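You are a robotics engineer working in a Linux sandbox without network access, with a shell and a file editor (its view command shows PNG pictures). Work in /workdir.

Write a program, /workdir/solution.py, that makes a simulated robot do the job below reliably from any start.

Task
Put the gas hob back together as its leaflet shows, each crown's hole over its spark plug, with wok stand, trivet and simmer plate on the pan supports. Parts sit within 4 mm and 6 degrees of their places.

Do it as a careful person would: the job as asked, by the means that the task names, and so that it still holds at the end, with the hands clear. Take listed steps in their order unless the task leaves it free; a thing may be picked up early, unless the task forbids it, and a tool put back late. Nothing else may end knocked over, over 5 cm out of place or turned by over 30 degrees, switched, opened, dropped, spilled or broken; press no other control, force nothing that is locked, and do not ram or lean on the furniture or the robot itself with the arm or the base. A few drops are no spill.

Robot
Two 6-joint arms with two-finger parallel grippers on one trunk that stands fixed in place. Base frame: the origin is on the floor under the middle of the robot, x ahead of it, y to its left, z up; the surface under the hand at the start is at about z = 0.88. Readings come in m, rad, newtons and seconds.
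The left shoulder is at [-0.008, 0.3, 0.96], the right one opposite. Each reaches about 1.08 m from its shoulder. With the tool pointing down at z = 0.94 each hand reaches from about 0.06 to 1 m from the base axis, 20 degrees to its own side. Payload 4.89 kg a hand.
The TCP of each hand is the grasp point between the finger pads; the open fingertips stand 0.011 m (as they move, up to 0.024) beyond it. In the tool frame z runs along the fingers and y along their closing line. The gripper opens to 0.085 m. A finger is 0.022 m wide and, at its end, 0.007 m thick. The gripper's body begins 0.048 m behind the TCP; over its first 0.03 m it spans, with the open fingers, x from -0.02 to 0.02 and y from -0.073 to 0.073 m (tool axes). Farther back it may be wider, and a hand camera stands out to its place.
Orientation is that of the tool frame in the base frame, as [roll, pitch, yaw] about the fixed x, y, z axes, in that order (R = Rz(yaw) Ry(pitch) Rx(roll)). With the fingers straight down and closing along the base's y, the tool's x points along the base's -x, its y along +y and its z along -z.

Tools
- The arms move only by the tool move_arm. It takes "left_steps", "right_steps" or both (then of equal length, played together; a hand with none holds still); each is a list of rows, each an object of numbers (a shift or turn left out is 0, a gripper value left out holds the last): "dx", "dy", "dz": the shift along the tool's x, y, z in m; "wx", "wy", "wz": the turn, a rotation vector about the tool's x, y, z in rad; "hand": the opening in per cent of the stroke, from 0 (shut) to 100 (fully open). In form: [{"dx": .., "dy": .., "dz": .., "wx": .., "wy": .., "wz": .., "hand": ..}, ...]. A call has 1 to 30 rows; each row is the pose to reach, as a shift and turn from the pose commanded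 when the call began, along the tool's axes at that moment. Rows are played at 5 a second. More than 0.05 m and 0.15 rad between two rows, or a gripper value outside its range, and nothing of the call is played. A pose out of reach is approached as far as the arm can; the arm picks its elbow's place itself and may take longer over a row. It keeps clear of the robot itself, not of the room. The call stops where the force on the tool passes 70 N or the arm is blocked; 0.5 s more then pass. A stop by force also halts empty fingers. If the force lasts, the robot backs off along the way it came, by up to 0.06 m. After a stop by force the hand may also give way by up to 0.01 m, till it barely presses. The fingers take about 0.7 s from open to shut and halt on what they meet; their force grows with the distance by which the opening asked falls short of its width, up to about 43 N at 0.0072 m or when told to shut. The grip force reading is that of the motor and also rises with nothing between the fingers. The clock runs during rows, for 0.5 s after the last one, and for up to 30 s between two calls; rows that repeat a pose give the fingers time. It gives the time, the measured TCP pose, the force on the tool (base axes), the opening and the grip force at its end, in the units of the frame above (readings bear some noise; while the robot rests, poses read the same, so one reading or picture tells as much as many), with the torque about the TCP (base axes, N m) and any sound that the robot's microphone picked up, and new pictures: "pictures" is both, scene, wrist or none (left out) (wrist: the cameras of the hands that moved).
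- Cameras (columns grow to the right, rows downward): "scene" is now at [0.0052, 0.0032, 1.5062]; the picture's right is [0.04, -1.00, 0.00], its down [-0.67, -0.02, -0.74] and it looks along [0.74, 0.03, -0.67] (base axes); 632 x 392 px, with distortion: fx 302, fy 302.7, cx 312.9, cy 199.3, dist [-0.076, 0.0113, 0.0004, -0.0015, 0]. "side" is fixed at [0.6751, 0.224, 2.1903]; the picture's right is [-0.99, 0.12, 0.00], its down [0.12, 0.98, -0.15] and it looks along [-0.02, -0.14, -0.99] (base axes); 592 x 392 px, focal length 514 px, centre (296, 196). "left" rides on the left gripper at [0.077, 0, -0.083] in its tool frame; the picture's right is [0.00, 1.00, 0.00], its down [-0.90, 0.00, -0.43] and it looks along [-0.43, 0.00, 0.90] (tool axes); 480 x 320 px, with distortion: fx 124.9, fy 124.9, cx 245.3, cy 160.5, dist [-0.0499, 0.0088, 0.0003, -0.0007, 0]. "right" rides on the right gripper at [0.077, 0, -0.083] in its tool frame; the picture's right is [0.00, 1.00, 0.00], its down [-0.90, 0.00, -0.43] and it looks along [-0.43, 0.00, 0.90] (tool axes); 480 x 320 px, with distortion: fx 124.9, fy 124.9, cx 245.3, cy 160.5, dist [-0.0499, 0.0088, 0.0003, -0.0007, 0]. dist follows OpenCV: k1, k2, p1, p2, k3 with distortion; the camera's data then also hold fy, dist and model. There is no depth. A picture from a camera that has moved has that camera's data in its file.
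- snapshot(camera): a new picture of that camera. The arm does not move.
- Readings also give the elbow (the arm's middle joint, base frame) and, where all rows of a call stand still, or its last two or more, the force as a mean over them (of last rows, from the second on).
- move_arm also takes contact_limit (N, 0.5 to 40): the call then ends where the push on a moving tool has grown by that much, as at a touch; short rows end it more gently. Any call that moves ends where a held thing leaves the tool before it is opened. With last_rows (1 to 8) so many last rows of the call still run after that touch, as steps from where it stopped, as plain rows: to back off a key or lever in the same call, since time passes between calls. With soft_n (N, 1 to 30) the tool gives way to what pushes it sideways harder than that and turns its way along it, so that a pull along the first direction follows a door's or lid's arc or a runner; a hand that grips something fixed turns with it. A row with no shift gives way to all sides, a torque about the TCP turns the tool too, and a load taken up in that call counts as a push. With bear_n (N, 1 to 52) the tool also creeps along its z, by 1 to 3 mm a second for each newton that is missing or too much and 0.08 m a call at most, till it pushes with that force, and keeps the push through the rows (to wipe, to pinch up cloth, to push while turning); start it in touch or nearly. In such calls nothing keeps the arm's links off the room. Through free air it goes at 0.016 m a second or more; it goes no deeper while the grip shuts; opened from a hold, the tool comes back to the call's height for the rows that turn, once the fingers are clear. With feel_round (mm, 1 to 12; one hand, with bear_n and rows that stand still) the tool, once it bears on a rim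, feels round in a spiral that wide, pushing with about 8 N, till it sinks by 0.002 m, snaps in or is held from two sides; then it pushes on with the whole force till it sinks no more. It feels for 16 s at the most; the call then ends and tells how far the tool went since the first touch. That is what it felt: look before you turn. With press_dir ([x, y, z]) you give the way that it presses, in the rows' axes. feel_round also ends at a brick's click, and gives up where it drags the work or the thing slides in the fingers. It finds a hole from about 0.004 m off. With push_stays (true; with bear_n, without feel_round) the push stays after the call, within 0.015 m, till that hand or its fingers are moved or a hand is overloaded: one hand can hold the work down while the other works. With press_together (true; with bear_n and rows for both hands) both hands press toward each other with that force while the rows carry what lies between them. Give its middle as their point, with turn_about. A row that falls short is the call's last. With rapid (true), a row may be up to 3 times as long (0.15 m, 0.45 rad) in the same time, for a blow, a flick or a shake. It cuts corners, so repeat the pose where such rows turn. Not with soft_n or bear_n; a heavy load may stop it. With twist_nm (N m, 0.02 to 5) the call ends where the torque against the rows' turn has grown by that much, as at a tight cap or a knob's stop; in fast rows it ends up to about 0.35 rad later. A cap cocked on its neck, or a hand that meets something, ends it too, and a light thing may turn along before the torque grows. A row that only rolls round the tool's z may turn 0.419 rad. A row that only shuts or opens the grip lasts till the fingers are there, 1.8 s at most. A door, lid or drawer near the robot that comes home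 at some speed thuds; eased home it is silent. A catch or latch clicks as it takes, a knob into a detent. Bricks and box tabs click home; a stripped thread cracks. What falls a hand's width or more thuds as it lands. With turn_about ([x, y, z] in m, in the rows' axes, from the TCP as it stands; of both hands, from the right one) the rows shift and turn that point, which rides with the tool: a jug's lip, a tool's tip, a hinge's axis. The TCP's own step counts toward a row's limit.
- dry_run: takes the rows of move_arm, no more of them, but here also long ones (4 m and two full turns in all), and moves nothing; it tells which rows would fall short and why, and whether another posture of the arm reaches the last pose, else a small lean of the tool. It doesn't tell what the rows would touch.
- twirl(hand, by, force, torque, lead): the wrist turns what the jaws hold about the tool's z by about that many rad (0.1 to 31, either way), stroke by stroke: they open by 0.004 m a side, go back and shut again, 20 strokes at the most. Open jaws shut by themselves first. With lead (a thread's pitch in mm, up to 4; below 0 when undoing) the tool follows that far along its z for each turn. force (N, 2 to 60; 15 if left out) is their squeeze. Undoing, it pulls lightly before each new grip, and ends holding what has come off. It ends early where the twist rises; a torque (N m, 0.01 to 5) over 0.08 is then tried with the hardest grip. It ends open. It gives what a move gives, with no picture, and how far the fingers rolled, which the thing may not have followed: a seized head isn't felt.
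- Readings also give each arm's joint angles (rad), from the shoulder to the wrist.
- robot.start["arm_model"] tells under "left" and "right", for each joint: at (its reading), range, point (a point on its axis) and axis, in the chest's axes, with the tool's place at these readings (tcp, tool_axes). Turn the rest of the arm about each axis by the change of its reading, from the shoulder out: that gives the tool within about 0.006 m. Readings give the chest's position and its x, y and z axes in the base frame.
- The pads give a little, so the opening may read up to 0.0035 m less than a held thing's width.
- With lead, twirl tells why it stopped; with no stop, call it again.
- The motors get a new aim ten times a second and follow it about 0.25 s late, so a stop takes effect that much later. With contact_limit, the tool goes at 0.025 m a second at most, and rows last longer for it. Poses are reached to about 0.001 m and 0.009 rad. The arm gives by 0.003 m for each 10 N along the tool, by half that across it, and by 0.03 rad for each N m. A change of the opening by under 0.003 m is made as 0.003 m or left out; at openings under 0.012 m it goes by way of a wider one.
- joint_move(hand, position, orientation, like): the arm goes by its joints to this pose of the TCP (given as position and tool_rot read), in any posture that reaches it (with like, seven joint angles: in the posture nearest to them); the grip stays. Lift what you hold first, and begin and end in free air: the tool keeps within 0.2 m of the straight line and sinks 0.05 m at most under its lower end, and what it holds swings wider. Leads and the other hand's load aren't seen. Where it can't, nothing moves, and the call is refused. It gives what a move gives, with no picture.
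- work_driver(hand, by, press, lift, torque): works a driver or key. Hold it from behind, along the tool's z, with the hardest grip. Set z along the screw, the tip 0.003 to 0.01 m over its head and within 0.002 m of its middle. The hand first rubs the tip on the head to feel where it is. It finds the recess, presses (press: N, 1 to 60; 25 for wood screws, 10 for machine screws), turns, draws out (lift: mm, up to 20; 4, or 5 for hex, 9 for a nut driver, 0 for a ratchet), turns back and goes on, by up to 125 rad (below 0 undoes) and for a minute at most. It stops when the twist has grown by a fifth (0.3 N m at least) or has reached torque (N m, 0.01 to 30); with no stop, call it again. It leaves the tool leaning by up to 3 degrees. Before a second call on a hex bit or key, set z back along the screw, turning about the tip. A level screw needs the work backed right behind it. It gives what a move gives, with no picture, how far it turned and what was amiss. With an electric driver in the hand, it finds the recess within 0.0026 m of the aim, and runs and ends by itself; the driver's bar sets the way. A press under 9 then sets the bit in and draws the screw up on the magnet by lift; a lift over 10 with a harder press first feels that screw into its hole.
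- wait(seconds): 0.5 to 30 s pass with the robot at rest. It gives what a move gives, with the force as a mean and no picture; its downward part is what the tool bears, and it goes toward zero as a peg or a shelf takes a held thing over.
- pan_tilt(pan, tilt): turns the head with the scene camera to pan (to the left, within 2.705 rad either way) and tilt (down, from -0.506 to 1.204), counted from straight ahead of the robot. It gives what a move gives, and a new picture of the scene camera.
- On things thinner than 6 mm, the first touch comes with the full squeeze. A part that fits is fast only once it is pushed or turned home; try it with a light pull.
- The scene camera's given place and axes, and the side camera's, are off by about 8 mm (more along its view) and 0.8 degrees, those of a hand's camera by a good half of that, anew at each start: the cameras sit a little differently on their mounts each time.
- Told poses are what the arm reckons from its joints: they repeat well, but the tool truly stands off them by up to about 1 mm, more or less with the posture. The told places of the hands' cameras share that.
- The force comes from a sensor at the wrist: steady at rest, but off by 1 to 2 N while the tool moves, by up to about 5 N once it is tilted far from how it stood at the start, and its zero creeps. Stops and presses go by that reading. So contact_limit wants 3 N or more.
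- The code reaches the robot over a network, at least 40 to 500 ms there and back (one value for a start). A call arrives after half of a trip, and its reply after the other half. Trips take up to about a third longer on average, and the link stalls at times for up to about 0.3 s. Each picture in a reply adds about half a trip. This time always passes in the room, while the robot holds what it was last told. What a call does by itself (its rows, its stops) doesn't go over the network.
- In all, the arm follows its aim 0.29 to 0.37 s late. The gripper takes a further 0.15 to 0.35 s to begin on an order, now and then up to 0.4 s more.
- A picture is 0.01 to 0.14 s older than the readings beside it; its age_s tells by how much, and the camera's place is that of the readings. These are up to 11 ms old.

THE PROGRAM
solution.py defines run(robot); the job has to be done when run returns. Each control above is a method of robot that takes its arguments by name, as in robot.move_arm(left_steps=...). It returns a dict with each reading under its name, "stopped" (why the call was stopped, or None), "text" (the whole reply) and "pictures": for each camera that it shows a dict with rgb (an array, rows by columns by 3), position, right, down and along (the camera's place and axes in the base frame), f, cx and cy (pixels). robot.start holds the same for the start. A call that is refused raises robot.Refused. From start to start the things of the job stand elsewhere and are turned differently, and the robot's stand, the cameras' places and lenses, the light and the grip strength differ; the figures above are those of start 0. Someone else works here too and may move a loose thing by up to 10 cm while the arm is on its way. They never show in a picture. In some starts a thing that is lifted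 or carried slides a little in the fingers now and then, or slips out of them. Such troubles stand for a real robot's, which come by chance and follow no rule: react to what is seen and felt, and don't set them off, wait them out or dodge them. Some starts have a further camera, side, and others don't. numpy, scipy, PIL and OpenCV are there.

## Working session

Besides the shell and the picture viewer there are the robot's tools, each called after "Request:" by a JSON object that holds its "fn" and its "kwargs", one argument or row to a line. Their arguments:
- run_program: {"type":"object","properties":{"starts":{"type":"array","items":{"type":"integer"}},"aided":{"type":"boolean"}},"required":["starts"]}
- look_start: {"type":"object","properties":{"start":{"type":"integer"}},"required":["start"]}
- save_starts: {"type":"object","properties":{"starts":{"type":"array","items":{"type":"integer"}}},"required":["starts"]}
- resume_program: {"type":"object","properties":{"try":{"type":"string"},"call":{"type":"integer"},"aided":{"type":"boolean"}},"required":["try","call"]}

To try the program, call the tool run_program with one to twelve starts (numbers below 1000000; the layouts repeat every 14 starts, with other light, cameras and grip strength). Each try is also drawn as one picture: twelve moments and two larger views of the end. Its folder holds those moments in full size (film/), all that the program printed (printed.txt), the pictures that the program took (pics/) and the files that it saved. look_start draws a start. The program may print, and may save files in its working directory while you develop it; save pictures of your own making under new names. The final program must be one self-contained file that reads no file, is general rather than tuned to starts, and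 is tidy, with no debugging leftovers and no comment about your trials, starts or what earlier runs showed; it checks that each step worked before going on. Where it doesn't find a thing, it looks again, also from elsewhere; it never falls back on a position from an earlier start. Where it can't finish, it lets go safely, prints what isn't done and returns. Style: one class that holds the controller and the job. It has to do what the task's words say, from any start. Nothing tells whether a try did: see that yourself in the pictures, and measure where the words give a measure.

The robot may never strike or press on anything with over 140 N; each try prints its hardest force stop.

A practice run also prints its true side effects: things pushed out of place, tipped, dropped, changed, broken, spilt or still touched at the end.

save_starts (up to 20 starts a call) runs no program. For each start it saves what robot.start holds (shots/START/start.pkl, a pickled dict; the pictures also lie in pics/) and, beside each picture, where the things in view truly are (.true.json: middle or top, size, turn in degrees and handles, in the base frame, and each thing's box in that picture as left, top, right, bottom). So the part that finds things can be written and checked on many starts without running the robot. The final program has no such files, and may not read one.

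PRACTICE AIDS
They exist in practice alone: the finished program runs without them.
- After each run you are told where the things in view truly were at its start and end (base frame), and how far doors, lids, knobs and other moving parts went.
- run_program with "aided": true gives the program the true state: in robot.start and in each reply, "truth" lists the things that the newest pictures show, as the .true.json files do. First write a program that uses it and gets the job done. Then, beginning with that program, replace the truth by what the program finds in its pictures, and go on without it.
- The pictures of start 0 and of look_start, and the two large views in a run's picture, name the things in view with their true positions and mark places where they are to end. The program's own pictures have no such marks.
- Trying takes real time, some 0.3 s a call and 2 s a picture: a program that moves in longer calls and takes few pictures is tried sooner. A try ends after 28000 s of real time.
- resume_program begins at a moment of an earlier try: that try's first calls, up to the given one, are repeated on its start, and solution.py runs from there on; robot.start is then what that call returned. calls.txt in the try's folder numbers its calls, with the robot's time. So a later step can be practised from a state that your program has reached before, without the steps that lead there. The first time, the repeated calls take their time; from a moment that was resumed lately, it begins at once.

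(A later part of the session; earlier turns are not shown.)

Request:
{"fn": "run_program", "kwargs": {
  "starts": [1029,1032,1036,1037,1038,1039,1041,1045,1048,1049]
}}

```text
start 1029: the program ran to its end; ended at 1471 s after 474 calls; force stops 0; side effects: none; picture: runs/064_start1029/film.png
truly, at the start (base frame, m): medium burner crown middle [0.91, 0.28, 0.889], turned 3.0 degrees; medium burner cap middle [0.809, 0.088, 0.882], turned -90.0 degrees; wok burner crown middle [0.656, 0.42, 0.891], turned -95.0 degrees; wok centre cap middle [0.607, 0.211, 0.882], turned -92.0 degrees; wok burner ring middle [0.606, 0.123, 0.883], turned -92.0 degrees; large burner crown middle [0.795, 0.244, 0.889], turned -153.0 degrees; large burner cap middle [0.738, 0.137, 0.882], turned -90.0 degrees; small burner crown middle [0.552, 0.284, 0.89], turned -15.0 degrees; small burner cap middle [0.839, 0.148, 0.882], turned -90.0 degrees; left pan support middle [1.031, -0.13, 1.077], turned -89.0 degrees; right pan support middle [1.031, -0.41, 1.078], turned -90.0 degrees; wok stand middle [0.424, 0.396, 0.901], turned -91.0 degrees; brass trivet middle [0.438, 0.148, 0.888], turned -95.0 degrees; simmer plate middle [0.393, 0.259, 0.89], turned 160.0 degrees; soap bar middle [0.659, 0.293, 0.893], turned -36.0 degrees; steel wool scourer middle [0.786, 0.332, 0.896]
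truly, at the end (base frame, m): medium burner crown middle [0.856, -0.089, 0.9], turned -28.0 degrees; medium burner cap middle [0.856, -0.089, 0.91], turned -90.0 degrees; wok burner crown middle [0.655, -0.076, 0.904], turned -87.0 degrees; wok centre cap middle [0.655, -0.077, 0.916], turned -95.0 degrees; wok burner ring middle [0.655, -0.076, 0.916], turned -92.0 degrees; large burner crown middle [0.853, -0.403, 0.9], turned -20.0 degrees; large burner cap middle [0.854, -0.401, 0.91], turned -95.0 degrees; small burner crown middle [0.655, -0.403, 0.897], turned -14.0 degrees; small burner cap middle [0.656, -0.403, 0.908], turned -93.0 degrees; left pan support middle [0.755, -0.118, 0.909], turned -90.0 degrees; right pan support middle [0.755, -0.402, 0.907], turned -90.0 degrees; wok stand middle [0.657, -0.07, 0.947], turned -90.0 degrees; brass trivet middle [0.654, -0.402, 0.933], turned -89.0 degrees; simmer plate middle [0.846, -0.393, 0.934], turned -89.0 degrees; large burner knob middle [0.533, -0.42, 0.896], turned to 0.0 degrees (shut 0.0, open 270.0); small burner knob middle [0.533, -0.36, 0.896], turned to 0.0 degrees (shut 0.0, open 270.0)
truly, parts that move: large burner knob turns from 0 (shut) to 270 (open) degrees: 0 at the start, 0 to 0 on the way, 0 at the end; small burner knob turns from 0 (shut) to 270 (open) degrees: 0 at the start, 0 to 0 on the way, 0 at the end; medium burner knob turns from 0 (shut) to 270 (open) degrees: 0 at the start, 0 to 0 on the way, 0 at the end; wok burner knob turns from 0 (shut) to 270 (open) degrees: 0 at the start, 0 to 0 on the way, 0 at the end; top pan unit pan drawer slides from 0 (shut) to 475 (open) mm: 0 at the start, 0 to 0 on the way, 0 at the end; gas cock turns from 90 (shut) to 0 (open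) degrees: 90 at the start, 90 to 90 on the way, 90 at the end; kettle switch turns from 0 (shut) to 14 (open) degrees: 0 at the start, 0 to 0 on the way, 0 at the end
Setback with the simmer plate at 1079 s: the simmer plate is not in the fingers
The hob is back together.

start 1032: the program ran to its end; ended at 1365 s after 500 calls; force stops 0; side effects: none; picture: runs/064_start1032/film.png
truly, at the start (base frame, m): medium burner crown middle [0.918, 0.195, 0.889], turned 89.0 degrees; medium burner cap middle [0.809, 0.038, 0.882], turned -90.0 degrees; wok burner crown middle [0.673, 0.347, 0.891], turned -90.0 degrees; wok centre cap middle [0.529, 0.383, 0.882], turned 31.0 degrees; wok burner ring middle [0.609, 0.086, 0.883], turned -93.0 degrees; large burner crown middle [0.795, 0.193, 0.889], turned -153.0 degrees; large burner cap middle [0.738, 0.087, 0.882], turned -90.0 degrees; small burner crown middle [0.555, 0.237, 0.89], turned 25.0 degrees; small burner cap middle [0.839, 0.098, 0.882], turned -90.0 degrees; left pan support middle [1.031, -0.18, 1.077], turned -89.0 degrees; right pan support middle [1.031, -0.461, 1.078], turned -90.0 degrees; wok stand middle [0.38, 0.353, 0.901], turned -78.0 degrees; brass trivet middle [0.468, 0.101, 0.888], turned -99.0 degrees; simmer plate middle [0.392, 0.2, 0.89], turned 117.0 degrees; soap bar middle [0.66, 0.243, 0.893], turned -36.0 degrees
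truly, at the end (base frame, m): medium burner crown middle [0.856, -0.14, 0.9], turned -28.0 degrees; medium burner cap middle [0.857, -0.141, 0.91], turned -90.0 degrees; wok burner crown middle [0.655, -0.126, 0.904], turned -86.0 degrees; wok centre cap middle [0.655, -0.126, 0.915], turned 35.0 degrees; wok burner ring middle [0.655, -0.126, 0.916], turned -93.0 degrees; large burner crown middle [0.854, -0.451, 0.9], turned -20.0 degrees; large burner cap middle [0.853, -0.453, 0.91], turned -83.0 degrees; small burner crown middle [0.653, -0.452, 0.897], turned -16.0 degrees; small burner cap middle [0.654, -0.452, 0.908], turned -90.0 degrees; left pan support middle [0.755, -0.169, 0.909], turned -91.0 degrees; right pan support middle [0.755, -0.452, 0.907], turned -90.0 degrees; wok stand middle [0.658, -0.12, 0.947], turned -92.0 degrees; brass trivet middle [0.653, -0.452, 0.933], turned -90.0 degrees; simmer plate middle [0.845, -0.444, 0.934], turned -89.0 degrees; large burner knob middle [0.533, -0.47, 0.896], turned to 0.0 degrees (shut 0.0, open 270.0); small burner knob middle [0.533, -0.41, 0.896], turned to 0.0 degrees (shut 0.0, open 270.0)
truly, parts that move: large burner knob turns from 0 (shut) to 270 (open) degrees: 0 at the start, 0 to 0 on the way, 0 at the end; small burner knob turns from 0 (shut) to 270 (open) degrees: 0 at the start, 0 to 0 on the way, 0 at the end; medium burner knob turns from 0 (shut) to 270 (open) degrees: 0 at the start, 0 to 0 on the way, 0 at the end; wok burner knob turns from 0 (shut) to 270 (open) degrees: 0 at the start, 0 to 0 on the way, 0 at the end; top pan unit pan drawer slides from 0 (shut) to 475 (open) mm: 0 at the start, 0 to 0 on the way, 0 at the end; gas cock turns from 90 (shut) to 0 (open)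 degrees: 90 at the start, 90 to 90 on the way, 90 at the end; kettle lid turns from 0 (shut) to 82 (open) degrees: -0 at the start, -0 to -0 on the way, -0 at the end
Setback with the wok crown at 99 s: the wok crown is not in the fingers
Setback with the large cap at 856 s: the large cap does not sit right
Setback with the simmer plate at 1240 s: the simmer plate is not in the fingers
The hob is back together.

start 1036: the program ran to its end; ended at 1391 s after 479 calls; force stops 0; side effects: none; picture: runs/064_start1036/film.png
truly, at the start (base frame, m): medium burner crown middle [0.909, 0.172, 0.889], turned 86.0 degrees; medium burner cap middle [0.809, -0.062, 0.882], turned -90.0 degrees; wok burner crown middle [0.665, 0.255, 0.891], turned -98.0 degrees; wok centre cap middle [0.613, 0.06, 0.882], turned -90.0 degrees; wok burner ring middle [0.615, -0.028, 0.883], turned -90.0 degrees; large burner crown middle [0.795, 0.093, 0.889], turned -153.0 degrees; large burner cap middle [0.738, -0.013, 0.882], turned -90.0 degrees; small burner crown middle [0.536, 0.148, 0.89], turned -10.0 degrees; small burner cap middle [0.839, -0.002, 0.882], turned -90.0 degrees; left pan support middle [1.031, -0.28, 1.077], turned -89.0 degrees; right pan support middle [1.031, -0.561, 1.078], turned -90.0 degrees; wok stand middle [0.4, 0.252, 0.901], turned -77.0 degrees; brass trivet middle [0.454, 0.015, 0.888], turned -93.0 degrees; simmer plate middle [0.364, 0.103, 0.89], turned 133.0 degrees
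truly, at the end (base frame, m): medium burner crown middle [0.857, -0.239, 0.9], turned -28.0 degrees; medium burner cap middle [0.856, -0.239, 0.91], turned -90.0 degrees; wok burner crown middle [0.662, -0.217, 0.908], turned -86.0 degrees; wok centre cap middle [0.67, -0.204, 0.919], turned -82.0 degrees; wok burner ring middle [0.662, -0.208, 0.921], turned -89.0 degrees; large burner crown middle [0.855, -0.552, 0.9], turned -22.0 degrees; large burner cap middle [0.738, -0.013, 0.882], turned -90.0 degrees; small burner crown middle [0.654, -0.553, 0.897], turned -15.0 degrees; small burner cap middle [0.839, -0.002, 0.882], turned -90.0 degrees; left pan support middle [1.031, -0.28, 1.077], turned -89.0 degrees; right pan support middle [1.031, -0.561, 1.078], turned -90.0 degrees; wok stand middle [0.4, 0.252, 0.901], turned -77.0 degrees; brass trivet middle [0.454, 0.015, 0.888], turned -93.0 degrees; simmer plate middle [0.364, 0.103, 0.89], turned 133.0 degrees; large burner knob middle [0.533, -0.57, 0.896], turned to 0.0 degrees (shut 0.0, open 270.0); small burner knob middle [0.533, -0.51, 0.896], turned to 0.0 degrees (shut 0.0, open 270.0)
truly, parts that move: large burner knob turns from 0 (shut) to 270 (open) degrees: 0 at the start, 0 to 0 on the way, 0 at the end; small burner knob turns from 0 (shut) to 270 (open) degrees: 0 at the start, 0 to 0 on the way, 0 at the end; medium burner knob turns from 0 (shut) to 270 (open) degrees: 0 at the start, 0 to 0.2 on the way, 0.2 at the end; wok burner knob turns from 0 (shut) to 270 (open) degrees: 0 at the start, 0 to 0 on the way, 0 at the end; top pan unit pan drawer slides from 0 (shut) to 475 (open) mm: 0 at the start, 0 to 0 on the way, 0 at the end
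Setback with the large crown at 224 s: the large crown does not sit right
Setback with the large crown at 256 s: the large crown is not in the fingers
Setback with the wok cap at 557 s: the wok cap does not sit right
Setback with the wok cap at 577 s: something is in the way of the fingers
Setback with the wok cap at 599 s: something is in the way of the fingers
Setback with the wok cap at 675 s: the wok cap is not in the fingers
Setback with the wok cap at 703 s: the wok cap is not in the fingers
Setback with the wok cap at 807 s: the wok cap is not in the fingers
Setback with the wok cap at 908 s: the wok cap is not in the fingers
Setback with the wok cap at 1010 s: the wok cap is not in the fingers
Setback with the wok cap at 1120 s: the wok cap is not in the fingers
Setback with the wok cap at 1217 s: something is in the way of the fingers
Setback with the wok cap at 1313 s: the wok cap is not in the fingers
Giving up: the wok cap is not in the fingers
Not in place: large cap, small cap, wok cap, trivet, simmer plate, wok stand, left pan support, right pan support

start 1037: the program ran to its end; ended at 1259 s after 393 calls; force stops 0; side effects: none; picture: runs/064_start1037/film.png
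truly, at the start (base frame, m): medium burner crown middle [0.914, 0.178, 0.889], turned 154.0 degrees; medium burner cap middle [0.809, -0.012, 0.882], turned -90.0 degrees; wok burner crown middle [0.673, 0.297, 0.891], turned -90.0 degrees; wok centre cap middle [0.518, 0.272, 0.882], turned 19.0 degrees; wok burner ring middle [0.589, 0.048, 0.883], turned 83.0 degrees; large burner crown middle [0.795, 0.143, 0.889], turned -153.0 degrees; large burner cap middle [0.738, 0.037, 0.882], turned -90.0 degrees; small burner crown middle [0.559, 0.171, 0.89], turned -27.0 degrees; small burner cap middle [0.839, 0.048, 0.882], turned -90.0 degrees; left pan support middle [1.031, -0.23, 1.077], turned -89.0 degrees; right pan support middle [1.031, -0.511, 1.078], turned -90.0 degrees; wok stand middle [0.352, 0.308, 0.901], turned -84.0 degrees; brass trivet middle [0.44, 0.048, 0.888], turned -90.0 degrees; simmer plate middle [0.359, 0.129, 0.89], turned 142.0 degrees; medium burner knob middle [0.533, -0.34, 0.896], turned to 0.0 degrees (shut 0.0, open 270.0); wok burner knob middle [0.533, -0.4, 0.896], turned to 0.0 degrees (shut 0.0, open 270.0)
truly, at the end (base frame, m): medium burner crown middle [0.856, -0.19, 0.9], turned -28.0 degrees; medium burner cap middle [0.856, -0.19, 0.91], turned -90.0 degrees; wok burner crown middle [0.655, -0.177, 0.904], turned -89.0 degrees; wok centre cap middle [0.655, -0.177, 0.916], turned 19.0 degrees; wok burner ring middle [0.655, -0.176, 0.917], turned 82.0 degrees; large burner crown middle [0.854, -0.503, 0.9], turned -19.0 degrees; large burner cap middle [0.854, -0.503, 0.91], turned -89.0 degrees; small burner crown middle [0.653, -0.502, 0.897], turned -16.0 degrees; small burner cap middle [0.654, -0.503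, 0.908], turned -90.0 degrees; left pan support middle [0.755, -0.22, 0.909], turned -91.0 degrees; right pan support middle [0.754, -0.502, 0.907], turned -90.0 degrees; wok stand middle [0.657, -0.171, 0.947], turned -91.0 degrees; brass trivet middle [0.654, -0.503, 0.933], turned -90.0 degrees; simmer plate middle [0.845, -0.494, 0.934], turned -89.0 degrees; large burner knob middle [0.533, -0.52, 0.896], turned to 0.0 degrees (shut 0.0, open 270.0); small burner knob middle [0.533, -0.46, 0.896], turned to 0.0 degrees (shut 0.0, open 270.0)
truly, parts that move: medium burner knob turns from 0 (shut) to 270 (open) degrees: 0 at the start, 0 to 0 on the way, 0 at the end; wok burner knob turns from 0 (shut) to 270 (open) degrees: 0 at the start, 0 to 0 on the way, 0 at the end; large burner knob turns from 0 (shut) to 270 (open) degrees: 0 at the start, 0 to 0 on the way, 0 at the end; small burner knob turns from 0 (shut) to 270 (open) degrees: 0 at the start, 0 to 0 on the way, 0 at the end; top pan unit pan drawer slides from 0 (shut) to 475 (open) mm: 0 at the start, 0 to 0 on the way, 0 at the end; gas cock turns from 90 (shut) to 0 (open) degrees: 90 at the start, 90 to 90 on the way, 90 at the end; kettle lid turns from 0 (shut) to 82 (open) degrees: -0 at the start, -0 to -0 on the way, -0 at the end
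Setback with the wok stand at 1184 s: the wok stand has been moved
The hob is back together.

start 1038: the program ran to its end; ended at 1238 s after 457 calls; force stops 0; side effects: none; picture: runs/064_start1038/film.png
truly, at the start (base frame, m): medium burner crown middle [0.91, 0.338, 0.889], turned -175.0 degrees; medium burner cap middle [0.827, 0.098, 0.882], turned -94.0 degrees; wok burner crown middle [0.65, 0.443, 0.891], turned -89.0 degrees; wok centre cap middle [0.54, 0.42, 0.882], turned 8.0 degrees; wok burner ring middle [0.615, 0.122, 0.883], turned -90.0 degrees; large burner crown middle [0.795, 0.243, 0.889], turned -153.0 degrees; large burner cap middle [0.738, 0.137, 0.882], turned -90.0 degrees; small burner crown middle [0.546, 0.322, 0.89], turned -12.0 degrees; small burner cap middle [0.938, 0.244, 0.882], turned -148.0 degrees; left pan support middle [1.031, -0.13, 1.077], turned -89.0 degrees; right pan support middle [1.031, -0.411, 1.078], turned -90.0 degrees; wok stand middle [0.346, 0.406, 0.901], turned -80.0 degrees; brass trivet middle [0.47, 0.172, 0.888], turned -106.0 degrees; simmer plate middle [0.347, 0.233, 0.89], turned 135.0 degrees; hood fan switch middle [0.614, -0.176, 1.609], slid to 0.0 (shut 0.0, open 0.028); hood light switch middle [0.614, -0.276, 1.609], slid to 0.0 (shut 0.0, open 0.028)
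truly, at the end (base frame, m): medium burner crown middle [0.856, -0.089, 0.9], turned -27.0 degrees; medium burner cap middle [0.856, -0.09, 0.91], turned -94.0 degrees; wok burner crown middle [0.656, -0.077, 0.904], turned -87.0 degrees; wok centre cap middle [0.655, -0.077, 0.916], turned 7.0 degrees; wok burner ring middle [0.656, -0.076, 0.916], turned -89.0 degrees; large burner crown middle [0.853, -0.403, 0.9], turned -20.0 degrees; large burner cap middle [0.854, -0.403, 0.91], turned -96.0 degrees; small burner crown middle [0.654, -0.403, 0.897], turned -16.0 degrees; small burner cap middle [0.654, -0.403, 0.908], turned -148.0 degrees; left pan support middle [0.755, -0.119, 0.909], turned -91.0 degrees; right pan support middle [0.755, -0.403, 0.907], turned -90.0 degrees; wok stand middle [0.657, -0.071, 0.947], turned -91.0 degrees; brass trivet middle [0.654, -0.402, 0.933], turned -90.0 degrees; simmer plate middle [0.846, -0.394, 0.934], turned -89.0 degrees; large burner knob middle [0.533, -0.42, 0.896], turned to 0.0 degrees (shut 0.0, open 270.0); hob leaflet middle [0.498, 0.667, 1.014], turned -14.0 degrees
truly, parts that move: hood fan switch slides from 0 (shut) to 28 (open) mm: 0 at the start, 0 to 0 on the way, 0 at the end; hood light switch slides from 0 (shut) to 28 (open) mm: 0 at the start, 0 to 0 on the way, 0 at the end; large burner knob turns from 0 (shut) to 270 (open) degrees: 0 at the start, 0 to 0 on the way, 0 at the end; small burner knob turns from 0 (shut) to 270 (open) degrees: 0 at the start, 0 to 0 on the way, 0 at the end; medium burner knob turns from 0 (shut) to 270 (open) degrees: 0 at the start, 0 to 0 on the way, 0 at the end; wok burner knob turns from 0 (shut) to 270 (open) degrees: 0 at the start, 0 to 0 on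 the way, 0 at the end; top pan unit pan drawer slides from 0 (shut) to 475 (open) mm: 0 at the start, 0 to 0 on the way, 0 at the end; gas cock turns from 90 (shut) to 0 (open) degrees: 90 at the start, 90 to 90 on the way, 90 at the end
The hob is back together.

start 1039: the program ran to its end; ended at 1169 s after 405 calls; force stops 0; side effects: none; picture: runs/064_start1039/film.png
truly, at the start (base frame, m): medium burner crown middle [0.918, 0.2, 0.889], turned -25.0 degrees; medium burner cap middle [0.809, 0.038, 0.882], turned -90.0 degrees; wok burner crown middle [0.577, 0.379, 0.891], turned -72.0 degrees; wok centre cap middle [0.574, 0.165, 0.882], turned -90.0 degrees; wok burner ring middle [0.577, 0.077, 0.883], turned -90.0 degrees; large burner crown middle [0.795, 0.193, 0.889], turned -153.0 degrees; large burner cap middle [0.722, 0.067, 0.882], turned -90.0 degrees; small burner crown middle [0.552, 0.238, 0.89], turned 2.0 degrees; small burner cap middle [0.839, 0.098, 0.882], turned -90.0 degrees; left pan support middle [1.031, -0.18, 1.077], turned -89.0 degrees; right pan support middle [1.031, -0.461, 1.078], turned -90.0 degrees; wok stand middle [0.361, 0.353, 0.901], turned -81.0 degrees; brass trivet middle [0.436, 0.096, 0.888], turned -91.0 degrees; simmer plate middle [0.351, 0.171, 0.89], turned 131.0 degrees; soap bar middle [0.66, 0.243, 0.893], turned -36.0 degrees; medium burner knob middle [0.533, -0.29, 0.896], turned to 0.0 degrees (shut 0.0, open 270.0)
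truly, at the end (base frame, m): medium burner crown middle [0.856, -0.139, 0.9], turned -28.0 degrees; medium burner cap middle [0.857, -0.139, 0.91], turned -89.0 degrees; wok burner crown middle [0.656, -0.127, 0.904], turned -89.0 degrees; wok centre cap middle [0.655, -0.127, 0.916], turned -90.0 degrees; wok burner ring middle [0.656, -0.126, 0.916], turned -90.0 degrees; large burner crown middle [0.854, -0.453, 0.9], turned -20.0 degrees; large burner cap middle [0.855, -0.451, 0.91], turned -92.0 degrees; small burner crown middle [0.654, -0.453, 0.897], turned -16.0 degrees; small burner cap middle [0.654, -0.452, 0.908], turned -90.0 degrees; left pan support middle [0.756, -0.168, 0.909], turned -91.0 degrees; right pan support middle [0.756, -0.452, 0.907], turned -90.0 degrees; wok stand middle [0.657, -0.12, 0.947], turned -91.0 degrees; brass trivet middle [0.654, -0.452, 0.933], turned -90.0 degrees; simmer plate middle [0.846, -0.443, 0.934], turned -89.0 degrees; large burner knob middle [0.533, -0.47, 0.896], turned to 0.0 degrees (shut 0.0, open 270.0); small burner knob middle [0.533, -0.41, 0.896], turned to 0.0 degrees (shut 0.0, open 270.0)
truly, parts that move: medium burner knob turns from 0 (shut) to 270 (open) degrees: 0 at the start, 0 to 0 on the way, 0 at the end; large burner knob turns from 0 (shut) to 270 (open) degrees: 0 at the start, 0 to 0 on the way, 0 at the end; small burner knob turns from 0 (shut) to 270 (open) degrees: 0 at the start, 0 to 0 on the way, 0 at the end; wok burner knob turns from 0 (shut) to 270 (open) degrees: 0 at the start, 0 to 0 on the way, 0 at the end; top pan unit pan drawer slides from 0 (shut) to 475 (open) mm: 0 at the start, 0 to 0 on the way, 0 at the end; gas cock turns from 90 (shut) to 0 (open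) degrees: 90 at the start, 90 to 90 on the way, 90 at the end; kettle lid turns from 0 (shut) to 82 (open) degrees: -0 at the start, -0 to -0 on the way, -0 at the end
The hob is back together.

start 1041: the program ran to its end; ended at 1133 s after 418 calls; force stops 0; side effects: none; picture: runs/064_start1041/film.png
truly, at the start (base frame, m): medium burner crown middle [0.918, 0.26, 0.889], turned 97.0 degrees; medium burner cap middle [0.809, 0.088, 0.882], turned -90.0 degrees; wok burner crown middle [0.651, 0.408, 0.891], turned -82.0 degrees; wok centre cap middle [0.613, 0.21, 0.882], turned -90.0 degrees; wok burner ring middle [0.615, 0.122, 0.883], turned -90.0 degrees; large burner crown middle [0.795, 0.243, 0.889], turned -153.0 degrees; large burner cap middle [0.738, 0.137, 0.882], turned -90.0 degrees; small burner crown middle [0.545, 0.292, 0.89], turned -4.0 degrees; small burner cap middle [0.839, 0.148, 0.882], turned -90.0 degrees; left pan support middle [1.031, -0.13, 1.077], turned -89.0 degrees; right pan support middle [1.031, -0.411, 1.078], turned -90.0 degrees; wok stand middle [0.477, 0.415, 0.901], turned -88.0 degrees; brass trivet middle [0.46, 0.176, 0.888], turned -78.0 degrees; simmer plate middle [0.367, 0.281, 0.89], turned 146.0 degrees; medium burner knob middle [0.533, -0.24, 0.896], turned to 0.0 degrees (shut 0.0, open 270.0); wok burner knob middle [0.533, -0.3, 0.896], turned to 0.0 degrees (shut 0.0, open 270.0)
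truly, at the end (base frame, m): medium burner crown middle [0.856, -0.089, 0.9], turned -28.0 degrees; medium burner cap middle [0.857, -0.088, 0.91], turned -90.0 degrees; wok burner crown middle [0.656, -0.076, 0.904], turned -87.0 degrees; wok centre cap middle [0.656, -0.077, 0.915], turned -90.0 degrees; wok burner ring middle [0.656, -0.076, 0.916], turned -89.0 degrees; large burner crown middle [0.853, -0.402, 0.9], turned -21.0 degrees; large burner cap middle [0.856, -0.4, 0.911], turned -96.0 degrees; small burner crown middle [0.655, -0.402, 0.897], turned -15.0 degrees; small burner cap middle [0.655, -0.403, 0.908], turned -90.0 degrees; left pan support middle [0.756, -0.119, 0.909], turned -90.0 degrees; right pan support middle [0.756, -0.402, 0.907], turned -90.0 degrees; wok stand middle [0.658, -0.07, 0.947], turned -90.0 degrees; brass trivet middle [0.655, -0.402, 0.933], turned -91.0 degrees; simmer plate middle [0.846, -0.394, 0.934], turned -89.0 degrees; large burner knob middle [0.533, -0.42, 0.896], turned to 0.0 degrees (shut 0.0, open 270.0); small burner knob middle [0.533, -0.36, 0.896], turned to 0.0 degrees (shut 0.0, open 270.0)
truly, parts that move: medium burner knob turns from 0 (shut) to 270 (open) degrees: 0 at the start, 0 to 0 on the way, 0 at the end; wok burner knob turns from 0 (shut) to 270 (open) degrees: 0 at the start, 0 to 0 on the way, 0 at the end; large burner knob turns from 0 (shut) to 270 (open) degrees: 0 at the start, 0 to 0 on the way, 0 at the end; small burner knob turns from 0 (shut) to 270 (open) degrees: 0 at the start, 0 to 0 on the way, 0 at the end; top pan unit pan drawer slides from 0 (shut) to 475 (open) mm: 0 at the start, 0 to 0 on the way, 0 at the end; gas cock turns from 90 (shut) to 0 (open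) degrees: 90 at the start, 90 to 90 on the way, 90 at the end; kettle lid turns from 0 (shut) to 82 (open) degrees: -0 at the start, -0 to -0 on the way, -0 at the end
The hob is back together.

start 1045: the program ran to its end; ended at 560 s after 188 calls; force stops 0; side effects: none; picture: runs/064_start1045/film.png
truly, at the start (base frame, m): medium burner crown middle [0.898, -0.476, 0.889], turned 47.0 degrees; medium burner cap middle [0.705, -0.51, 0.882], turned -135.0 degrees; wok burner crown middle [0.849, -0.167, 0.891], turned -136.0 degrees; wok centre cap middle [0.764, -0.09, 0.882], turned 25.0 degrees; wok burner ring middle [0.592, -0.348, 0.883], turned -135.0 degrees; large burner crown middle [0.809, -0.392, 0.889], turned 158.0 degrees; large burner cap middle [0.689, -0.425, 0.882], turned -135.0 degrees; small burner crown middle [0.658, -0.219, 0.89], turned -43.0 degrees; small burner cap middle [0.769, -0.488, 0.882], turned -135.0 degrees; left pan support middle [0.709, -0.821, 1.077], turned -134.0 degrees; right pan support middle [0.51, -1.019, 1.078], turned -135.0 degrees; wok stand middle [0.622, 0.031, 0.901], turned -136.0 degrees; brass trivet middle [0.518, -0.21, 0.888], turned -139.0 degrees; simmer plate middle [0.519, -0.093, 0.89], turned 108.0 degrees; hood fan switch middle [0.38, -0.558, 1.609], slid to 0.0 (shut 0.0, open 0.028); medium burner knob middle [0.278, -0.547, 0.896], turned to 0.0 degrees (shut 0.0, open 270.0)
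truly, at the end (base frame, m): medium burner crown middle [0.614, -0.669, 0.9], turned -74.0 degrees; medium burner cap middle [0.613, -0.669, 0.91], turned -131.0 degrees; wok burner crown middle [0.481, -0.517, 0.904], turned -133.0 degrees; wok centre cap middle [0.852, -0.052, 0.882], turned 24.0 degrees; wok burner ring middle [0.481, -0.517, 0.916], turned -135.0 degrees; large burner crown middle [0.39, -0.889, 0.9], turned -65.0 degrees; large burner cap middle [0.689, -0.424, 0.882], turned -135.0 degrees; small burner crown middle [0.248, -0.747, 0.897], turned -61.0 degrees; small burner cap middle [0.249, -0.747, 0.908], turned -135.0 degrees; left pan support middle [0.709, -0.821, 1.077], turned -134.0 degrees; right pan support middle [0.51, -1.019, 1.078], turned -135.0 degrees; wok stand middle [0.622, 0.031, 0.901], turned -136.0 degrees; brass trivet middle [0.518, -0.21, 0.888], turned -139.0 degrees; simmer plate middle [0.519, -0.093, 0.89], turned 108.0 degrees; medium burner knob middle [0.278, -0.547, 0.896], turned to 0.0 degrees (shut 0.0, open 270.0); wok burner knob middle [0.236, -0.589, 0.896], turned to 0.0 degrees (shut 0.0, open 270.0)
truly, parts that move: hood fan switch slides from 0 (shut) to 28 (open) mm: 0 at the start, 0 to 0 on the way, 0 at the end; medium burner knob turns from 0 (shut) to 270 (open) degrees: 0 at the start, 0 to 0 on the way, 0 at the end; wok burner knob turns from 0 (shut) to 270 (open) degrees: 0 at the start, 0 to 0 on the way, 0 at the end; large burner knob turns from 0 (shut) to 270 (open) degrees: 0 at the start, 0 to 0 on the way, 0 at the end; small burner knob turns from 0 (shut) to 270 (open) degrees: 0 at the start, 0 to 0 on the way, 0 at the end; top pan unit pan drawer slides from 0 (shut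) to 475 (open) mm: 0 at the start, 0 to 0 on the way, 0 at the end
Setback with the wok crown at 156 s: the wok crown is not in the fingers
Setback with the wok cap at 499 s: no arm can get at the wok cap
Setback with the wok cap at 504 s: no arm can get at the wok cap
Setback with the wok cap at 510 s: no arm can get at the wok cap
Setback with the wok cap at 514 s: no arm can get at the wok cap
Setback with the wok cap at 519 s: no arm can get at the wok cap
Setback with the wok cap at 523 s: no arm can get at the wok cap
Setback with the wok cap at 527 s: no arm can get at the wok cap
Setback with the wok cap at 531 s: no arm can get at the wok cap
Setback with the wok cap at 535 s: no arm can get at the wok cap
Setback with the wok cap at 540 s: no arm can get at the wok cap
Setback with the wok cap at 544 s: no arm can get at the wok cap
Giving up: no arm can get at the wok cap
Not in place: large cap, wok cap, trivet, simmer plate, wok stand, left pan support, right pan support

start 1048: the program ran to its end; ended at 1060 s after 392 calls; force stops 0; side effects: none; picture: runs/064_start1048/film.png
truly, at the start (base frame, m): medium burner crown middle [0.921, -0.469, 0.889], turned -113.0 degrees; medium burner cap middle [0.705, -0.51, 0.882], turned -135.0 degrees; wok burner crown middle [0.827, -0.195, 0.891], turned -135.0 degrees; wok centre cap middle [0.744, -0.087, 0.882], turned 145.0 degrees; wok burner ring middle [0.592, -0.348, 0.883], turned -135.0 degrees; large burner crown middle [0.805, -0.39, 0.889], turned 162.0 degrees; large burner cap middle [0.689, -0.425, 0.882], turned -135.0 degrees; small burner crown middle [0.671, -0.176, 0.89], turned -30.0 degrees; small burner cap middle [0.769, -0.488, 0.882], turned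 -135.0 degrees; left pan support middle [0.709, -0.821, 1.077], turned -134.0 degrees; right pan support middle [0.51, -1.019, 1.078], turned -135.0 degrees; wok stand middle [0.638, 0.007, 0.901], turned -132.0 degrees; brass trivet middle [0.528, -0.208, 0.888], turned -129.0 degrees; simmer plate middle [0.511, -0.095, 0.89], turned 87.0 degrees; hood fan switch middle [0.38, -0.558, 1.609], slid to 0.0 (shut 0.0, open 0.028); grease filter middle [0.556, -0.617, 1.547], turned -135.0 degrees
truly, at the end (base frame, m): medium burner crown middle [0.614, -0.669, 0.9], turned -73.0 degrees; medium burner cap middle [0.613, -0.669, 0.91], turned -135.0 degrees; wok burner crown middle [0.481, -0.517, 0.904], turned -135.0 degrees; wok centre cap middle [0.48, -0.518, 0.916], turned 144.0 degrees; wok burner ring middle [0.481, -0.517, 0.916], turned -135.0 degrees; large burner crown middle [0.39, -0.889, 0.9], turned -63.0 degrees; large burner cap middle [0.391, -0.888, 0.91], turned -136.0 degrees; small burner crown middle [0.248, -0.746, 0.897], turned -61.0 degrees; small burner cap middle [0.249, -0.746, 0.908], turned -135.0 degrees; left pan support middle [0.521, -0.618, 0.909], turned -135.0 degrees; right pan support middle [0.32, -0.817, 0.907], turned -135.0 degrees; wok stand middle [0.485, -0.515, 0.947], turned -136.0 degrees; brass trivet middle [0.249, -0.746, 0.933], turned -136.0 degrees; simmer plate middle [0.39, -0.876, 0.934], turned -134.0 degrees; medium burner knob middle [0.278, -0.547, 0.896], turned to 0.0 degrees (shut 0.0, open 270.0); wok burner knob middle [0.236, -0.589, 0.896], turned to 0.0 degrees (shut 0.0, open 270.0)
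truly, parts that move: hood fan switch slides from 0 (shut) to 28 (open) mm: 0 at the start, 0 to 0 on the way, 0 at the end; medium burner knob turns from 0 (shut) to 270 (open) degrees: 0 at the start, 0 to 0 on the way, 0 at the end; wok burner knob turns from 0 (shut) to 270 (open) degrees: 0 at the start, 0 to 0 on the way, 0 at the end; large burner knob turns from 0 (shut) to 270 (open) degrees: 0 at the start, 0 to 0 on the way, 0 at the end; small burner knob turns from 0 (shut) to 270 (open) degrees: 0 at the start, 0 to 0 on the way, 0 at the end; top pan unit pan drawer slides from 0 (shut) to 475 (open) mm: 0 at the start, 0 to 0 on the way, 0 at the end; gas cock turns from 90 (shut) to 0 (open) degrees: 90 at the start, 90 to 90 on the way, 90 at the end; kettle lid turns from 0 (shut) to 82 (open) degrees: -0 at the start, -0 to -0 on the way, -0 at the end
Setback with the small cap at 378 s: the small cap has been moved
The hob is back together.

start 1049: the program ran to its end; ended at 1345 s after 448 calls; force stops 0; side effects: none; picture: runs/064_start1049/film.png
truly, at the start (base frame, m): medium burner crown middle [0.914, 0.243, 0.889], turned 96.0 degrees; medium burner cap middle [0.809, 0.038, 0.882], turned -90.0 degrees; wok burner crown middle [0.602, 0.382, 0.891], turned -92.0 degrees; wok centre cap middle [0.608, 0.153, 0.882], turned -90.0 degrees; wok burner ring middle [0.611, 0.065, 0.883], turned -90.0 degrees; large burner crown middle [0.795, 0.193, 0.889], turned -153.0 degrees; large burner cap middle [0.738, 0.087, 0.882], turned -90.0 degrees; small burner crown middle [0.564, 0.261, 0.89], turned 37.0 degrees; small burner cap middle [0.839, 0.098, 0.882], turned -90.0 degrees; left pan support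 middle [1.031, -0.18, 1.077], turned -89.0 degrees; right pan support middle [1.031, -0.461, 1.078], turned -90.0 degrees; wok stand middle [0.384, 0.348, 0.901], turned -101.0 degrees; brass trivet middle [0.472, 0.133, 0.888], turned -92.0 degrees; simmer plate middle [0.367, 0.197, 0.89], turned 135.0 degrees; medium burner knob middle [0.533, -0.29, 0.896], turned to 0.0 degrees (shut 0.0, open 270.0); wok burner knob middle [0.533, -0.35, 0.896], turned to 0.0 degrees (shut 0.0, open 270.0)
truly, at the end (base frame, m): medium burner crown middle [0.858, -0.14, 0.9], turned -27.0 degrees; medium burner cap middle [0.856, -0.14, 0.91], turned -90.0 degrees; wok burner crown middle [0.655, -0.126, 0.904], turned -90.0 degrees; wok centre cap middle [0.655, -0.128, 0.916], turned -90.0 degrees; wok burner ring middle [0.654, -0.126, 0.916], turned -91.0 degrees; large burner crown middle [0.854, -0.453, 0.9], turned -19.0 degrees; large burner cap middle [0.854, -0.452, 0.91], turned -79.0 degrees; small burner crown middle [0.653, -0.453, 0.897], turned -16.0 degrees; small burner cap middle [0.653, -0.453, 0.908], turned -90.0 degrees; left pan support middle [0.755, -0.169, 0.909], turned -90.0 degrees; right pan support middle [0.754, -0.452, 0.907], turned -90.0 degrees; wok stand middle [0.657, -0.121, 0.947], turned -91.0 degrees; brass trivet middle [0.653, -0.453, 0.933], turned -90.0 degrees; simmer plate middle [0.845, -0.443, 0.934], turned -89.0 degrees; large burner knob middle [0.533, -0.47, 0.896], turned to 0.0 degrees (shut 0.0, open 270.0); small burner knob middle [0.533, -0.41, 0.896], turned to 0.0 degrees (shut 0.0, open 270.0)
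truly, parts that move: medium burner knob turns from 0 (shut) to 270 (open) degrees: 0 at the start, 0 to 0 on the way, 0 at the end; wok burner knob turns from 0 (shut) to 270 (open) degrees: 0 at the start, 0 to 0 on the way, 0 at the end; large burner knob turns from 0 (shut) to 270 (open) degrees: 0 at the start, 0 to 0 on the way, 0 at the end; small burner knob turns from 0 (shut) to 270 (open) degrees: 0 at the start, 0 to 0 on the way, 0 at the end; top pan unit pan drawer slides from 0 (shut) to 475 (open) mm: 0 at the start, 0 to 0 on the way, 0 at the end; gas cock turns from 90 (shut) to 0 (open) degrees: 90 at the start, 90 to 90 on the way, 90 at the end; kettle lid turns from 0 (shut) to 82 (open) degrees: -0 at the start, -0 to -0 on the way, -0 at the end
Setback with the medium crown at 331 s: the medium crown does not sit right
Setback with the large crown at 463 s: the large crown is not in the fingers
The hob is back together.
```

```bash
cd /workdir; cat src/a_parts.py | sed -n 70,135p; sed -n 200,260p src/d_room.py; cat src/g_cap.py
```

```text
              **{name: cap_shape(1e3 * SHAPES[name]['radius'], 3.5, 0) for name in SHAPES if 'cap' in name}}


def hold(width, opening, tip, squeeze=0, release=None, radius=0, bearings=range(0, 360, 10),
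         leans=(0, 8, -8, 15, -15, 22, -22), inset=4, wedge=0, across=False):
    """How a part is gripped, from sizes in mm and angles in degrees.

    The fingers close along a radius (or across it), on the point at that radius and one of the bearings,
    with their low corner at the height tip and that point inset from the corner. A part too wide for
    them is wedged between the open fingers by pushing that much deeper, and squeezed out again.
    """
    poses = []
    for bearing, side, lean in product(bearings, (90, -90) if radius else (90,), leans):
        R = down((bearing + side + 90 * across) * DEG, lean * DEG)
        corner = np.array([11 * np.sign(lean), 0, 1e3 * tip_length(width / 1e3)])
        middle = corner - [inset * np.sign(lean), 0, 0]
        poses.append((3e-5 * abs(lean), at(radius * toward(bearing * DEG) - R @ middle, tip - R[2] @ corner) / 1e3, R))
    return Record(width=width / 1e3, opening=opening / 1e3, squeeze=squeeze / 1e3, tip=tip / 1e3,
                  release=(release or opening) / 1e3, wedge=wedge / 1e3, poses=poses)


def duty(burner, seat, hold, angle=0, slack=2, after=None, covers=None, spares=()):
    """Where a part belongs: over which point, at what height (mm) and turn (degrees).

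    slack: how much higher it may come to rest. after: what has to be in place first. covers: its crown.
    spares: other holds, for where the first one finds no room.
    """
    return dict(goal=at(burner, seat / 1e3), goal_angle=angle * DEG, hold=hold, choices=(hold, *spares),
                slack=slack / 1e3, after=after, covers=covers)


WOK, MEDIUM, LARGE, SMALL = np.array([(-.0751, .1633), (.1258, .1505), (.1236, -.162), (-.077, -.1625)])
# What stands on the glass, as middle, radius and top: dishes, cups, thermocouples, spark plugs and knobs.
FIXTURES = [(WOK, .085, .013), (MEDIUM, .056, .009), (LARGE, .066, .009), (SMALL, .056, .009),
            (WOK, .048, .016), (MEDIUM, .02, .016), (LARGE, .024, .016), (SMALL, .016, .016),
            (MEDIUM + (.025, -.028), .006, .026), (LARGE + (.034, -.033), .006, .026),
            (SMALL + (.021, -.018), .006, .026), (WOK + (-.012, .029), .004, .026),
            (MEDIUM + (.023, -.012), .004, .026), (LARGE + (.035, -.013), .004, .026),
            (SMALL + (.017, -.005), .004, .026)] + [((-.2, -.06 * k), .02, .025) for k in range(4)]
SIDES = [side + shift for side in (0, 90, 180, 270) for shift in (-8, 0, 8)]
CROWNS = {
    'small crown': duty(SMALL, 7, hold(47.7, 57, 9), -15.6),
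    'medium crown': duty(MEDIUM, 11, hold(64.8, 74, 8), -28),
    'large crown': duty(LARGE, 11, hold(85, 85, 14, release=78, leans=(10, -10, 16, -16), inset=13, wedge=23), -21),
    'wok crown': duty(WOK, 13, hold(40, 52, 16, leans=(0, 8, -8)), -87),
}
CAPS = {
    'small cap': duty(SMALL, 26, hold(53.1, 60, .5, 49), slack=1.2, covers='small crown'),
    'medium cap': duty(MEDIUM, 28, hold(74.1, 81, .5, 70), slack=1.2, covers='medium crown'),
    'wok ring': duty(WOK, 33, hold(32.4, 42, .5, 24, 38, radius=49.5, leans=(0,)), slack=1.2,
                     covers='wok crown'),
    'wok cap': duty(WOK, 33, hold(46.5, 53.5, .5, 42.5, 50, leans=(0,)), slack=1.2,
                    covers='wok crown', after='wok ring'),
}
LARGE_CAP = {'large cap': duty(LARGE, 28, hold(4.5, 28, 0, bearings=()), covers='large crown')}
ACCESSORIES = {
    'simmer plate': duty(LARGE, 45, hold(55, 66, 12.8, radius=87, bearings=(0,), leans=(0,)), 136,
                         spares=[hold(18, 32, 12.8, radius=r, bearings=(0,), leans=(0,), across=True)
                                 for r in (73, 90)]),
    'trivet': duty(SMALL, 45, hold(8.7, 24, 7, radius=46, bearings=SIDES, leans=(0, 10, -10))),
    'wok stand': duty(WOK + (.0017, .0058), 46, hold(9.6, 28, 8, radius=71.5, bearings=SIDES, leans=(0, 10, -10)), -1),
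}
DUTIES = {**CROWNS, **CAPS, **LARGE_CAP, **ACCESSORIES}

# The pan supports: half their length and width between the bars' middles, and where they belong.
# handles: where the top bar is free to be gripped. crosses: where its raised fingers point. pinches: two
        q = self.solve(hand, p, R, .1)
        return q if q is not None and (p[2] > .12 or self.solve(hand, at(p, .12), R, .1) is not None) else None

    def freest(self, hand, poses, width, without=()):
        """The cost and the index of the reachable pose that keeps the hand clearest of things."""
        heights, cloud = self.relief(*without), self.cloud(width, 300)
        roll, best = self.joints(hand)[5], (np.inf, None)
        costs = [self.crowding(heights, p + cloud @ R.T) for p, R in poses]
        for k in np.argsort(costs):
            q = self.reach(hand, *poses[k]) if costs[k] < best[0] else None
            if q is not None:
                best = min(best, (costs[k] + 2e-4 * abs(q[5] - roll), k))
        return best

    def hover(self, hand, poses, width, without=(), above=.02):
        """Goes to a point above the freest of the poses, and gives that pose."""
        k = self.freest(hand, poses, width, without)[1]
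        if k is None:
            raise RuntimeError(f'a pose is out of reach of the {hand} arm')
        p, R = poses[k]
        self.travel(hand, p + above * UP, R, width)
        return p, R

    def look_down(self, hand, eye, leans=(0, 15), headings=np.arange(-180, 180, 15)):
        """Takes a picture with the hand's camera at the eye; None if the arm cannot get it there."""
        for lean in leans:
            poses = [(eye - R @ CAMERA_AT, R) for R in (down(a * DEG, lean * DEG) for a in headings)]
            cost, k = self.freest(hand, poses, STROKE)
            if cost < .003:
                self.travel(hand, *poses[k], STROKE, pictures='wrist')
                return self.view(hand)
        return None

    def use(self, hand):
        """Gets the other arm out of the way, and this one calibrated."""
        for other in HANDS:
            if other != hand:
                self.park(other)
        self.hand = hand
        if not self.arms[hand].calibrated:
            self.travel(hand, np.array([-.25, .3, .25]), down(0))
            self.surveyed += self.calibrate(hand)

    def hand_for(self, place):
        """The hand at work; it is changed if only the other one gets over the place."""
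        able = [hand for hand, heading in product(HANDS, (0, 90, 180, -90))
                if self.reach(hand, at(place, .1), down(heading * DEG)) is not None]
        if able and self.hand not in able:
            self.use(able[0])
        return self.hand


    # ------------------------------------------------------------------ the large cap

    @staticmethod
    def at_edge(part, slack):
        return not part.astray and abs(part.place[1] - GLASS[1] - part.radius - .001) < slack

    def can_upend(self, part, place):
        return self.solve('right', place + [.01, part.radius + .005, .02], rolled(12.5 * DEG), .15) is not None

    def pushes(self, part):
        """Ways to slide the cap in the V of half open fingers to the left edge of the glass, the best first.

        They end in the right arm's reach. A cap that has fallen on the hob may need narrower or higher fingers.
        """
        heights, disc = self.relief(part.name), part.radius * toward(np.linspace(0, 2 * np.pi, 60))
        ends = [np.array([x, GLASS[1] + part.radius + .001, 0]) for x in (part.place[0], *np.arange(-.17, .1, .015))]
        ends, fingers, pushes = [end for end in ends if self.can_upend(part, end)], [(.05, 0)], []
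        if part.astray:
            fingers, disc = product((.05, .025), (0, .005, .009, .014)), disc + UP * max(part.place[2] + .001, .006)
        for (opening, floor), end in product(fingers, ends):
            heading = np.arctan2(*(end - part.place)[1::-1])
            u, cloud = toward(heading), self.cloud(opening, 100)
            if floor > (part.place - part.radius * part.tilt @ u)[2] + .003:
                continue
            if floor > GLASS[2]:
                end = part.place + u * min(apart(end, part.place), .045)
            way = np.linspace(part.place - .008 * u, end, 12) * [1, 1, 0]
            back = np.sqrt(part.radius ** 2 - (opening / 2) ** 2) + .011
            tools = way - back * u + UP * (floor + .001 + tip_length(opening))
            cost = self.crowding(heights, way[:, None] + disc) + .02 * apart(end, part.place) + floor - .1 * opening
            cost += .01 * sum(np.allclose(tools[0], start, atol=.003) for start in part.tried)
            for hand, R in product(HANDS, (down(heading), down(heading + np.pi))):
                swept = tools[:, None] + cloud @ R.T
                extra = self.crowding(heights, swept) + self.crowding(heights, swept[0]) + .002 * (hand != self.hand)
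                pushes.append(Record(cost=cost + extra, hand=hand, start=tools[0], stop=tools[-1], axes=R,
                                     opening=opening, end=end, back=-.004 * u))
        return sorted(pushes, key=lambda push: push.cost)

    def push_to_edge(self, part):
        """Makes the best push that an arm can reach. From the middle of the hob, none gets past the burners."""
        for push in self.pushes(part):
            free = push.cost < .15 and part.place[1] > MEDIUM[1] - .06
            if free and all(self.reach(push.hand, p, push.axes) is not None for p in (push.start, push.stop)):
                break
        else:
            raise RuntimeError(f'no arm can get the {part.name} to the edge of the glass')
        self.note('push', push.hand, push.cost * 1e3, push.opening, push.start * 1e3, push.end * 1e3)
        hand = push.hand
        self.use(hand)
        self.travel(hand, push.start + .02 * UP, push.axes, push.opening)
        part.tried.append(push.start)
        self.descend(hand, push.start)
        if self.touch(hand, push.stop, 6, .005) and apart(self.pose(hand)[0], push.stop) > .004:
            self.touch(hand, push.stop, 6, .005)
        part.place, part.sightings = push.end + at(self.pose(hand)[0] - push.stop, 0), []
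        self.move(hand, self.pose(hand)[0] + push.back + .02 * UP)

    def upend(self, hand, part):
        """Tips the cap up against the edge of the glass with one fingertip, and pinches it by its faces."""
        opening, across, R = part.hold.opening, 2 * part.radius, rolled(12.5 * DEG)
        tip = np.array([0, opening / 2, tip_length(opening)])
        start = part.place + [0, part.radius + .004, 0] - R @ tip
        self.travel(hand, start + .02 * UP, R, opening)
        self.move(hand, start + .008 * UP, R)
        if not self.touch(hand, start - .005 * UP, 3) or self.pose(hand)[0][2] > start[2] + .003:
            raise RuntimeError(f'the counter beside the {part.name} is not free')
        if not self.touch(hand, self.pose(hand)[0] - [0, .014, 0]):
            raise RuntimeError(f'the {part.name} is not at the edge of the glass')
        pivot = self.pose(hand)[0] + R @ tip - [0, across, 0]
        self.move(hand, self.pose(hand)[0] - [0, .0028, 0], R, step=.002)
        slopes = np.linspace(0, 100 * DEG, 51)
        turns = np.array([rolled(a) for a in np.interp(slopes, [15 * DEG, 95 * DEG], [12.5 * DEG, -40 * DEG])])
        rays = np.c_[0 * slopes, np.cos(slopes), np.sin(slopes)]
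        points = pivot + (across - .0028 - .001 * rays[:, 2:]) * rays - turns @ tip
        for piece, step in ((slice(4), .002), (slice(3, None), .005)):
            self.follow(hand, points[piece], Rotation.from_matrix(turns[piece]), step=step, turn=.04, pressing=True)
        self.slip_off(hand, points[-1] + .006 * UP, turns[-1])
        R, length = rolled(-13 * DEG), across - .025 + tip_length(.005)
        self.move(hand, pivot + [0, .0025, 0] - length * R[:, 2], R, step=.005, turn=.08)
        self.grip(hand, 0)
        self.held, self.way = part, Record(offset=np.array([0, 0, -.052]), axes=np.eye(3))
        rolls = np.linspace(-13, 50, 22) * DEG
        turns = Rotation.from_matrix([rolled(a) for a in rolls])
        lift = np.interp(rolls, [-13 * DEG, 15 * DEG, 50 * DEG], [0, .004, .035])
        self.follow(hand, pivot + [0, .0025, 0] + np.outer(lift, UP) - turns.apply([0, 0, length]), turns,
                    step=.02, turn=.1, pressing=True)

    def lay(self, hand, part):
        """Rests the far rim of the pinched cap on its crown, and draws the lower finger out from under it."""
        R, opening = rolled(65 * DEG), .02
        p = part.goal - [0, .035, 0] - R @ [0, .0025, .1017]
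        disc = part.radius * toward(np.linspace(0, 2 * np.pi, 24))[:, [0, 2, 1]] + [0, 0, .052]
        self.travel(hand, p + .025 * UP, R, load=disc, turn=.1)
        self.move(hand, p + .015 * UP, R, step=.01)
        self.touch(hand, p - .012 * UP, 3)
        self.held, part.place, part.astray = None, part.goal + [0, .018, 0], True
        self.grip(hand, opening)
        tips = part.goal + np.array([(0, .047, .016), (0, .056, .008), (0, .064, .002), (0, .078, 0)])
        for tip in tips:
            self.slip_off(hand, tip - R @ [0, opening / 2, tip_length(opening)], R)
        self.rise(hand, .12)

    def nudge(self, hand, part):
        """Centres a cap that lies on its crown by pushing it from all sides, till no push ends early."""
        R, sides = down(0, 10 * DEG), list(toward(np.array([90, 180, -90, 0]) * DEG))
        for u in islice(sides, 8):
            end = part.goal + u * (part.radius + .0116) - (tip_length(0) - .006) * R[:, 2]
            start = end + u * (.012 + max(u @ (part.place - part.goal), 0))
            self.travel(hand, start + .018 * UP, R, 0)
            if self.touch(hand, start, 3, .003):
                raise RuntimeError(f'the {part.name} is not where it was seen')
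            self.touch(hand, end)
            self.note('nudge', apart(self.pose(hand)[0], end) * 1e3)
            if apart(self.pose(hand)[0], end) > .0025:
                sides.append(u)
            self.move(hand, start, R)

    def drag(self, hand, part):
        """Centres the cap inside the wok ring by bearing on it with the shut fingers."""
        top = part.place + UP * (part.height + tip_length(0))
        p, R = self.hover(hand, [(top, down(a * DEG)) for a in range(-180, 180, 30)], 0, above=.01)
        self.touch(hand, p - .008 * UP, 3)
        self.move(hand, self.pose(hand)[0] + at(part.goal - part.place, 0), R, step=.001, bear_n=4)
        self.rise(hand, .09)

    def carry_large_cap(self, part, view=None):
        """The cap is wider than the fingers open, so it has to be stood on its rim to be gripped."""
        if self.held is None:
            view = view or self.locate(self.hand_for(part.place), part)
            if not (self.at_edge(part, .004) and self.can_upend(part, part.place)):
                self.push_to_edge(part)
                view = None
            if view is None or view.hand != 'right':
                self.use('right')
                self.locate('right', part)
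            if not self.at_edge(part, .006):
                raise RuntimeError(f'the {part.name} is not at the edge of the glass')
            self.upend('right', part)
        self.lay('right', part)
        self.nudge('right', part)
        self.inspect(part)
```

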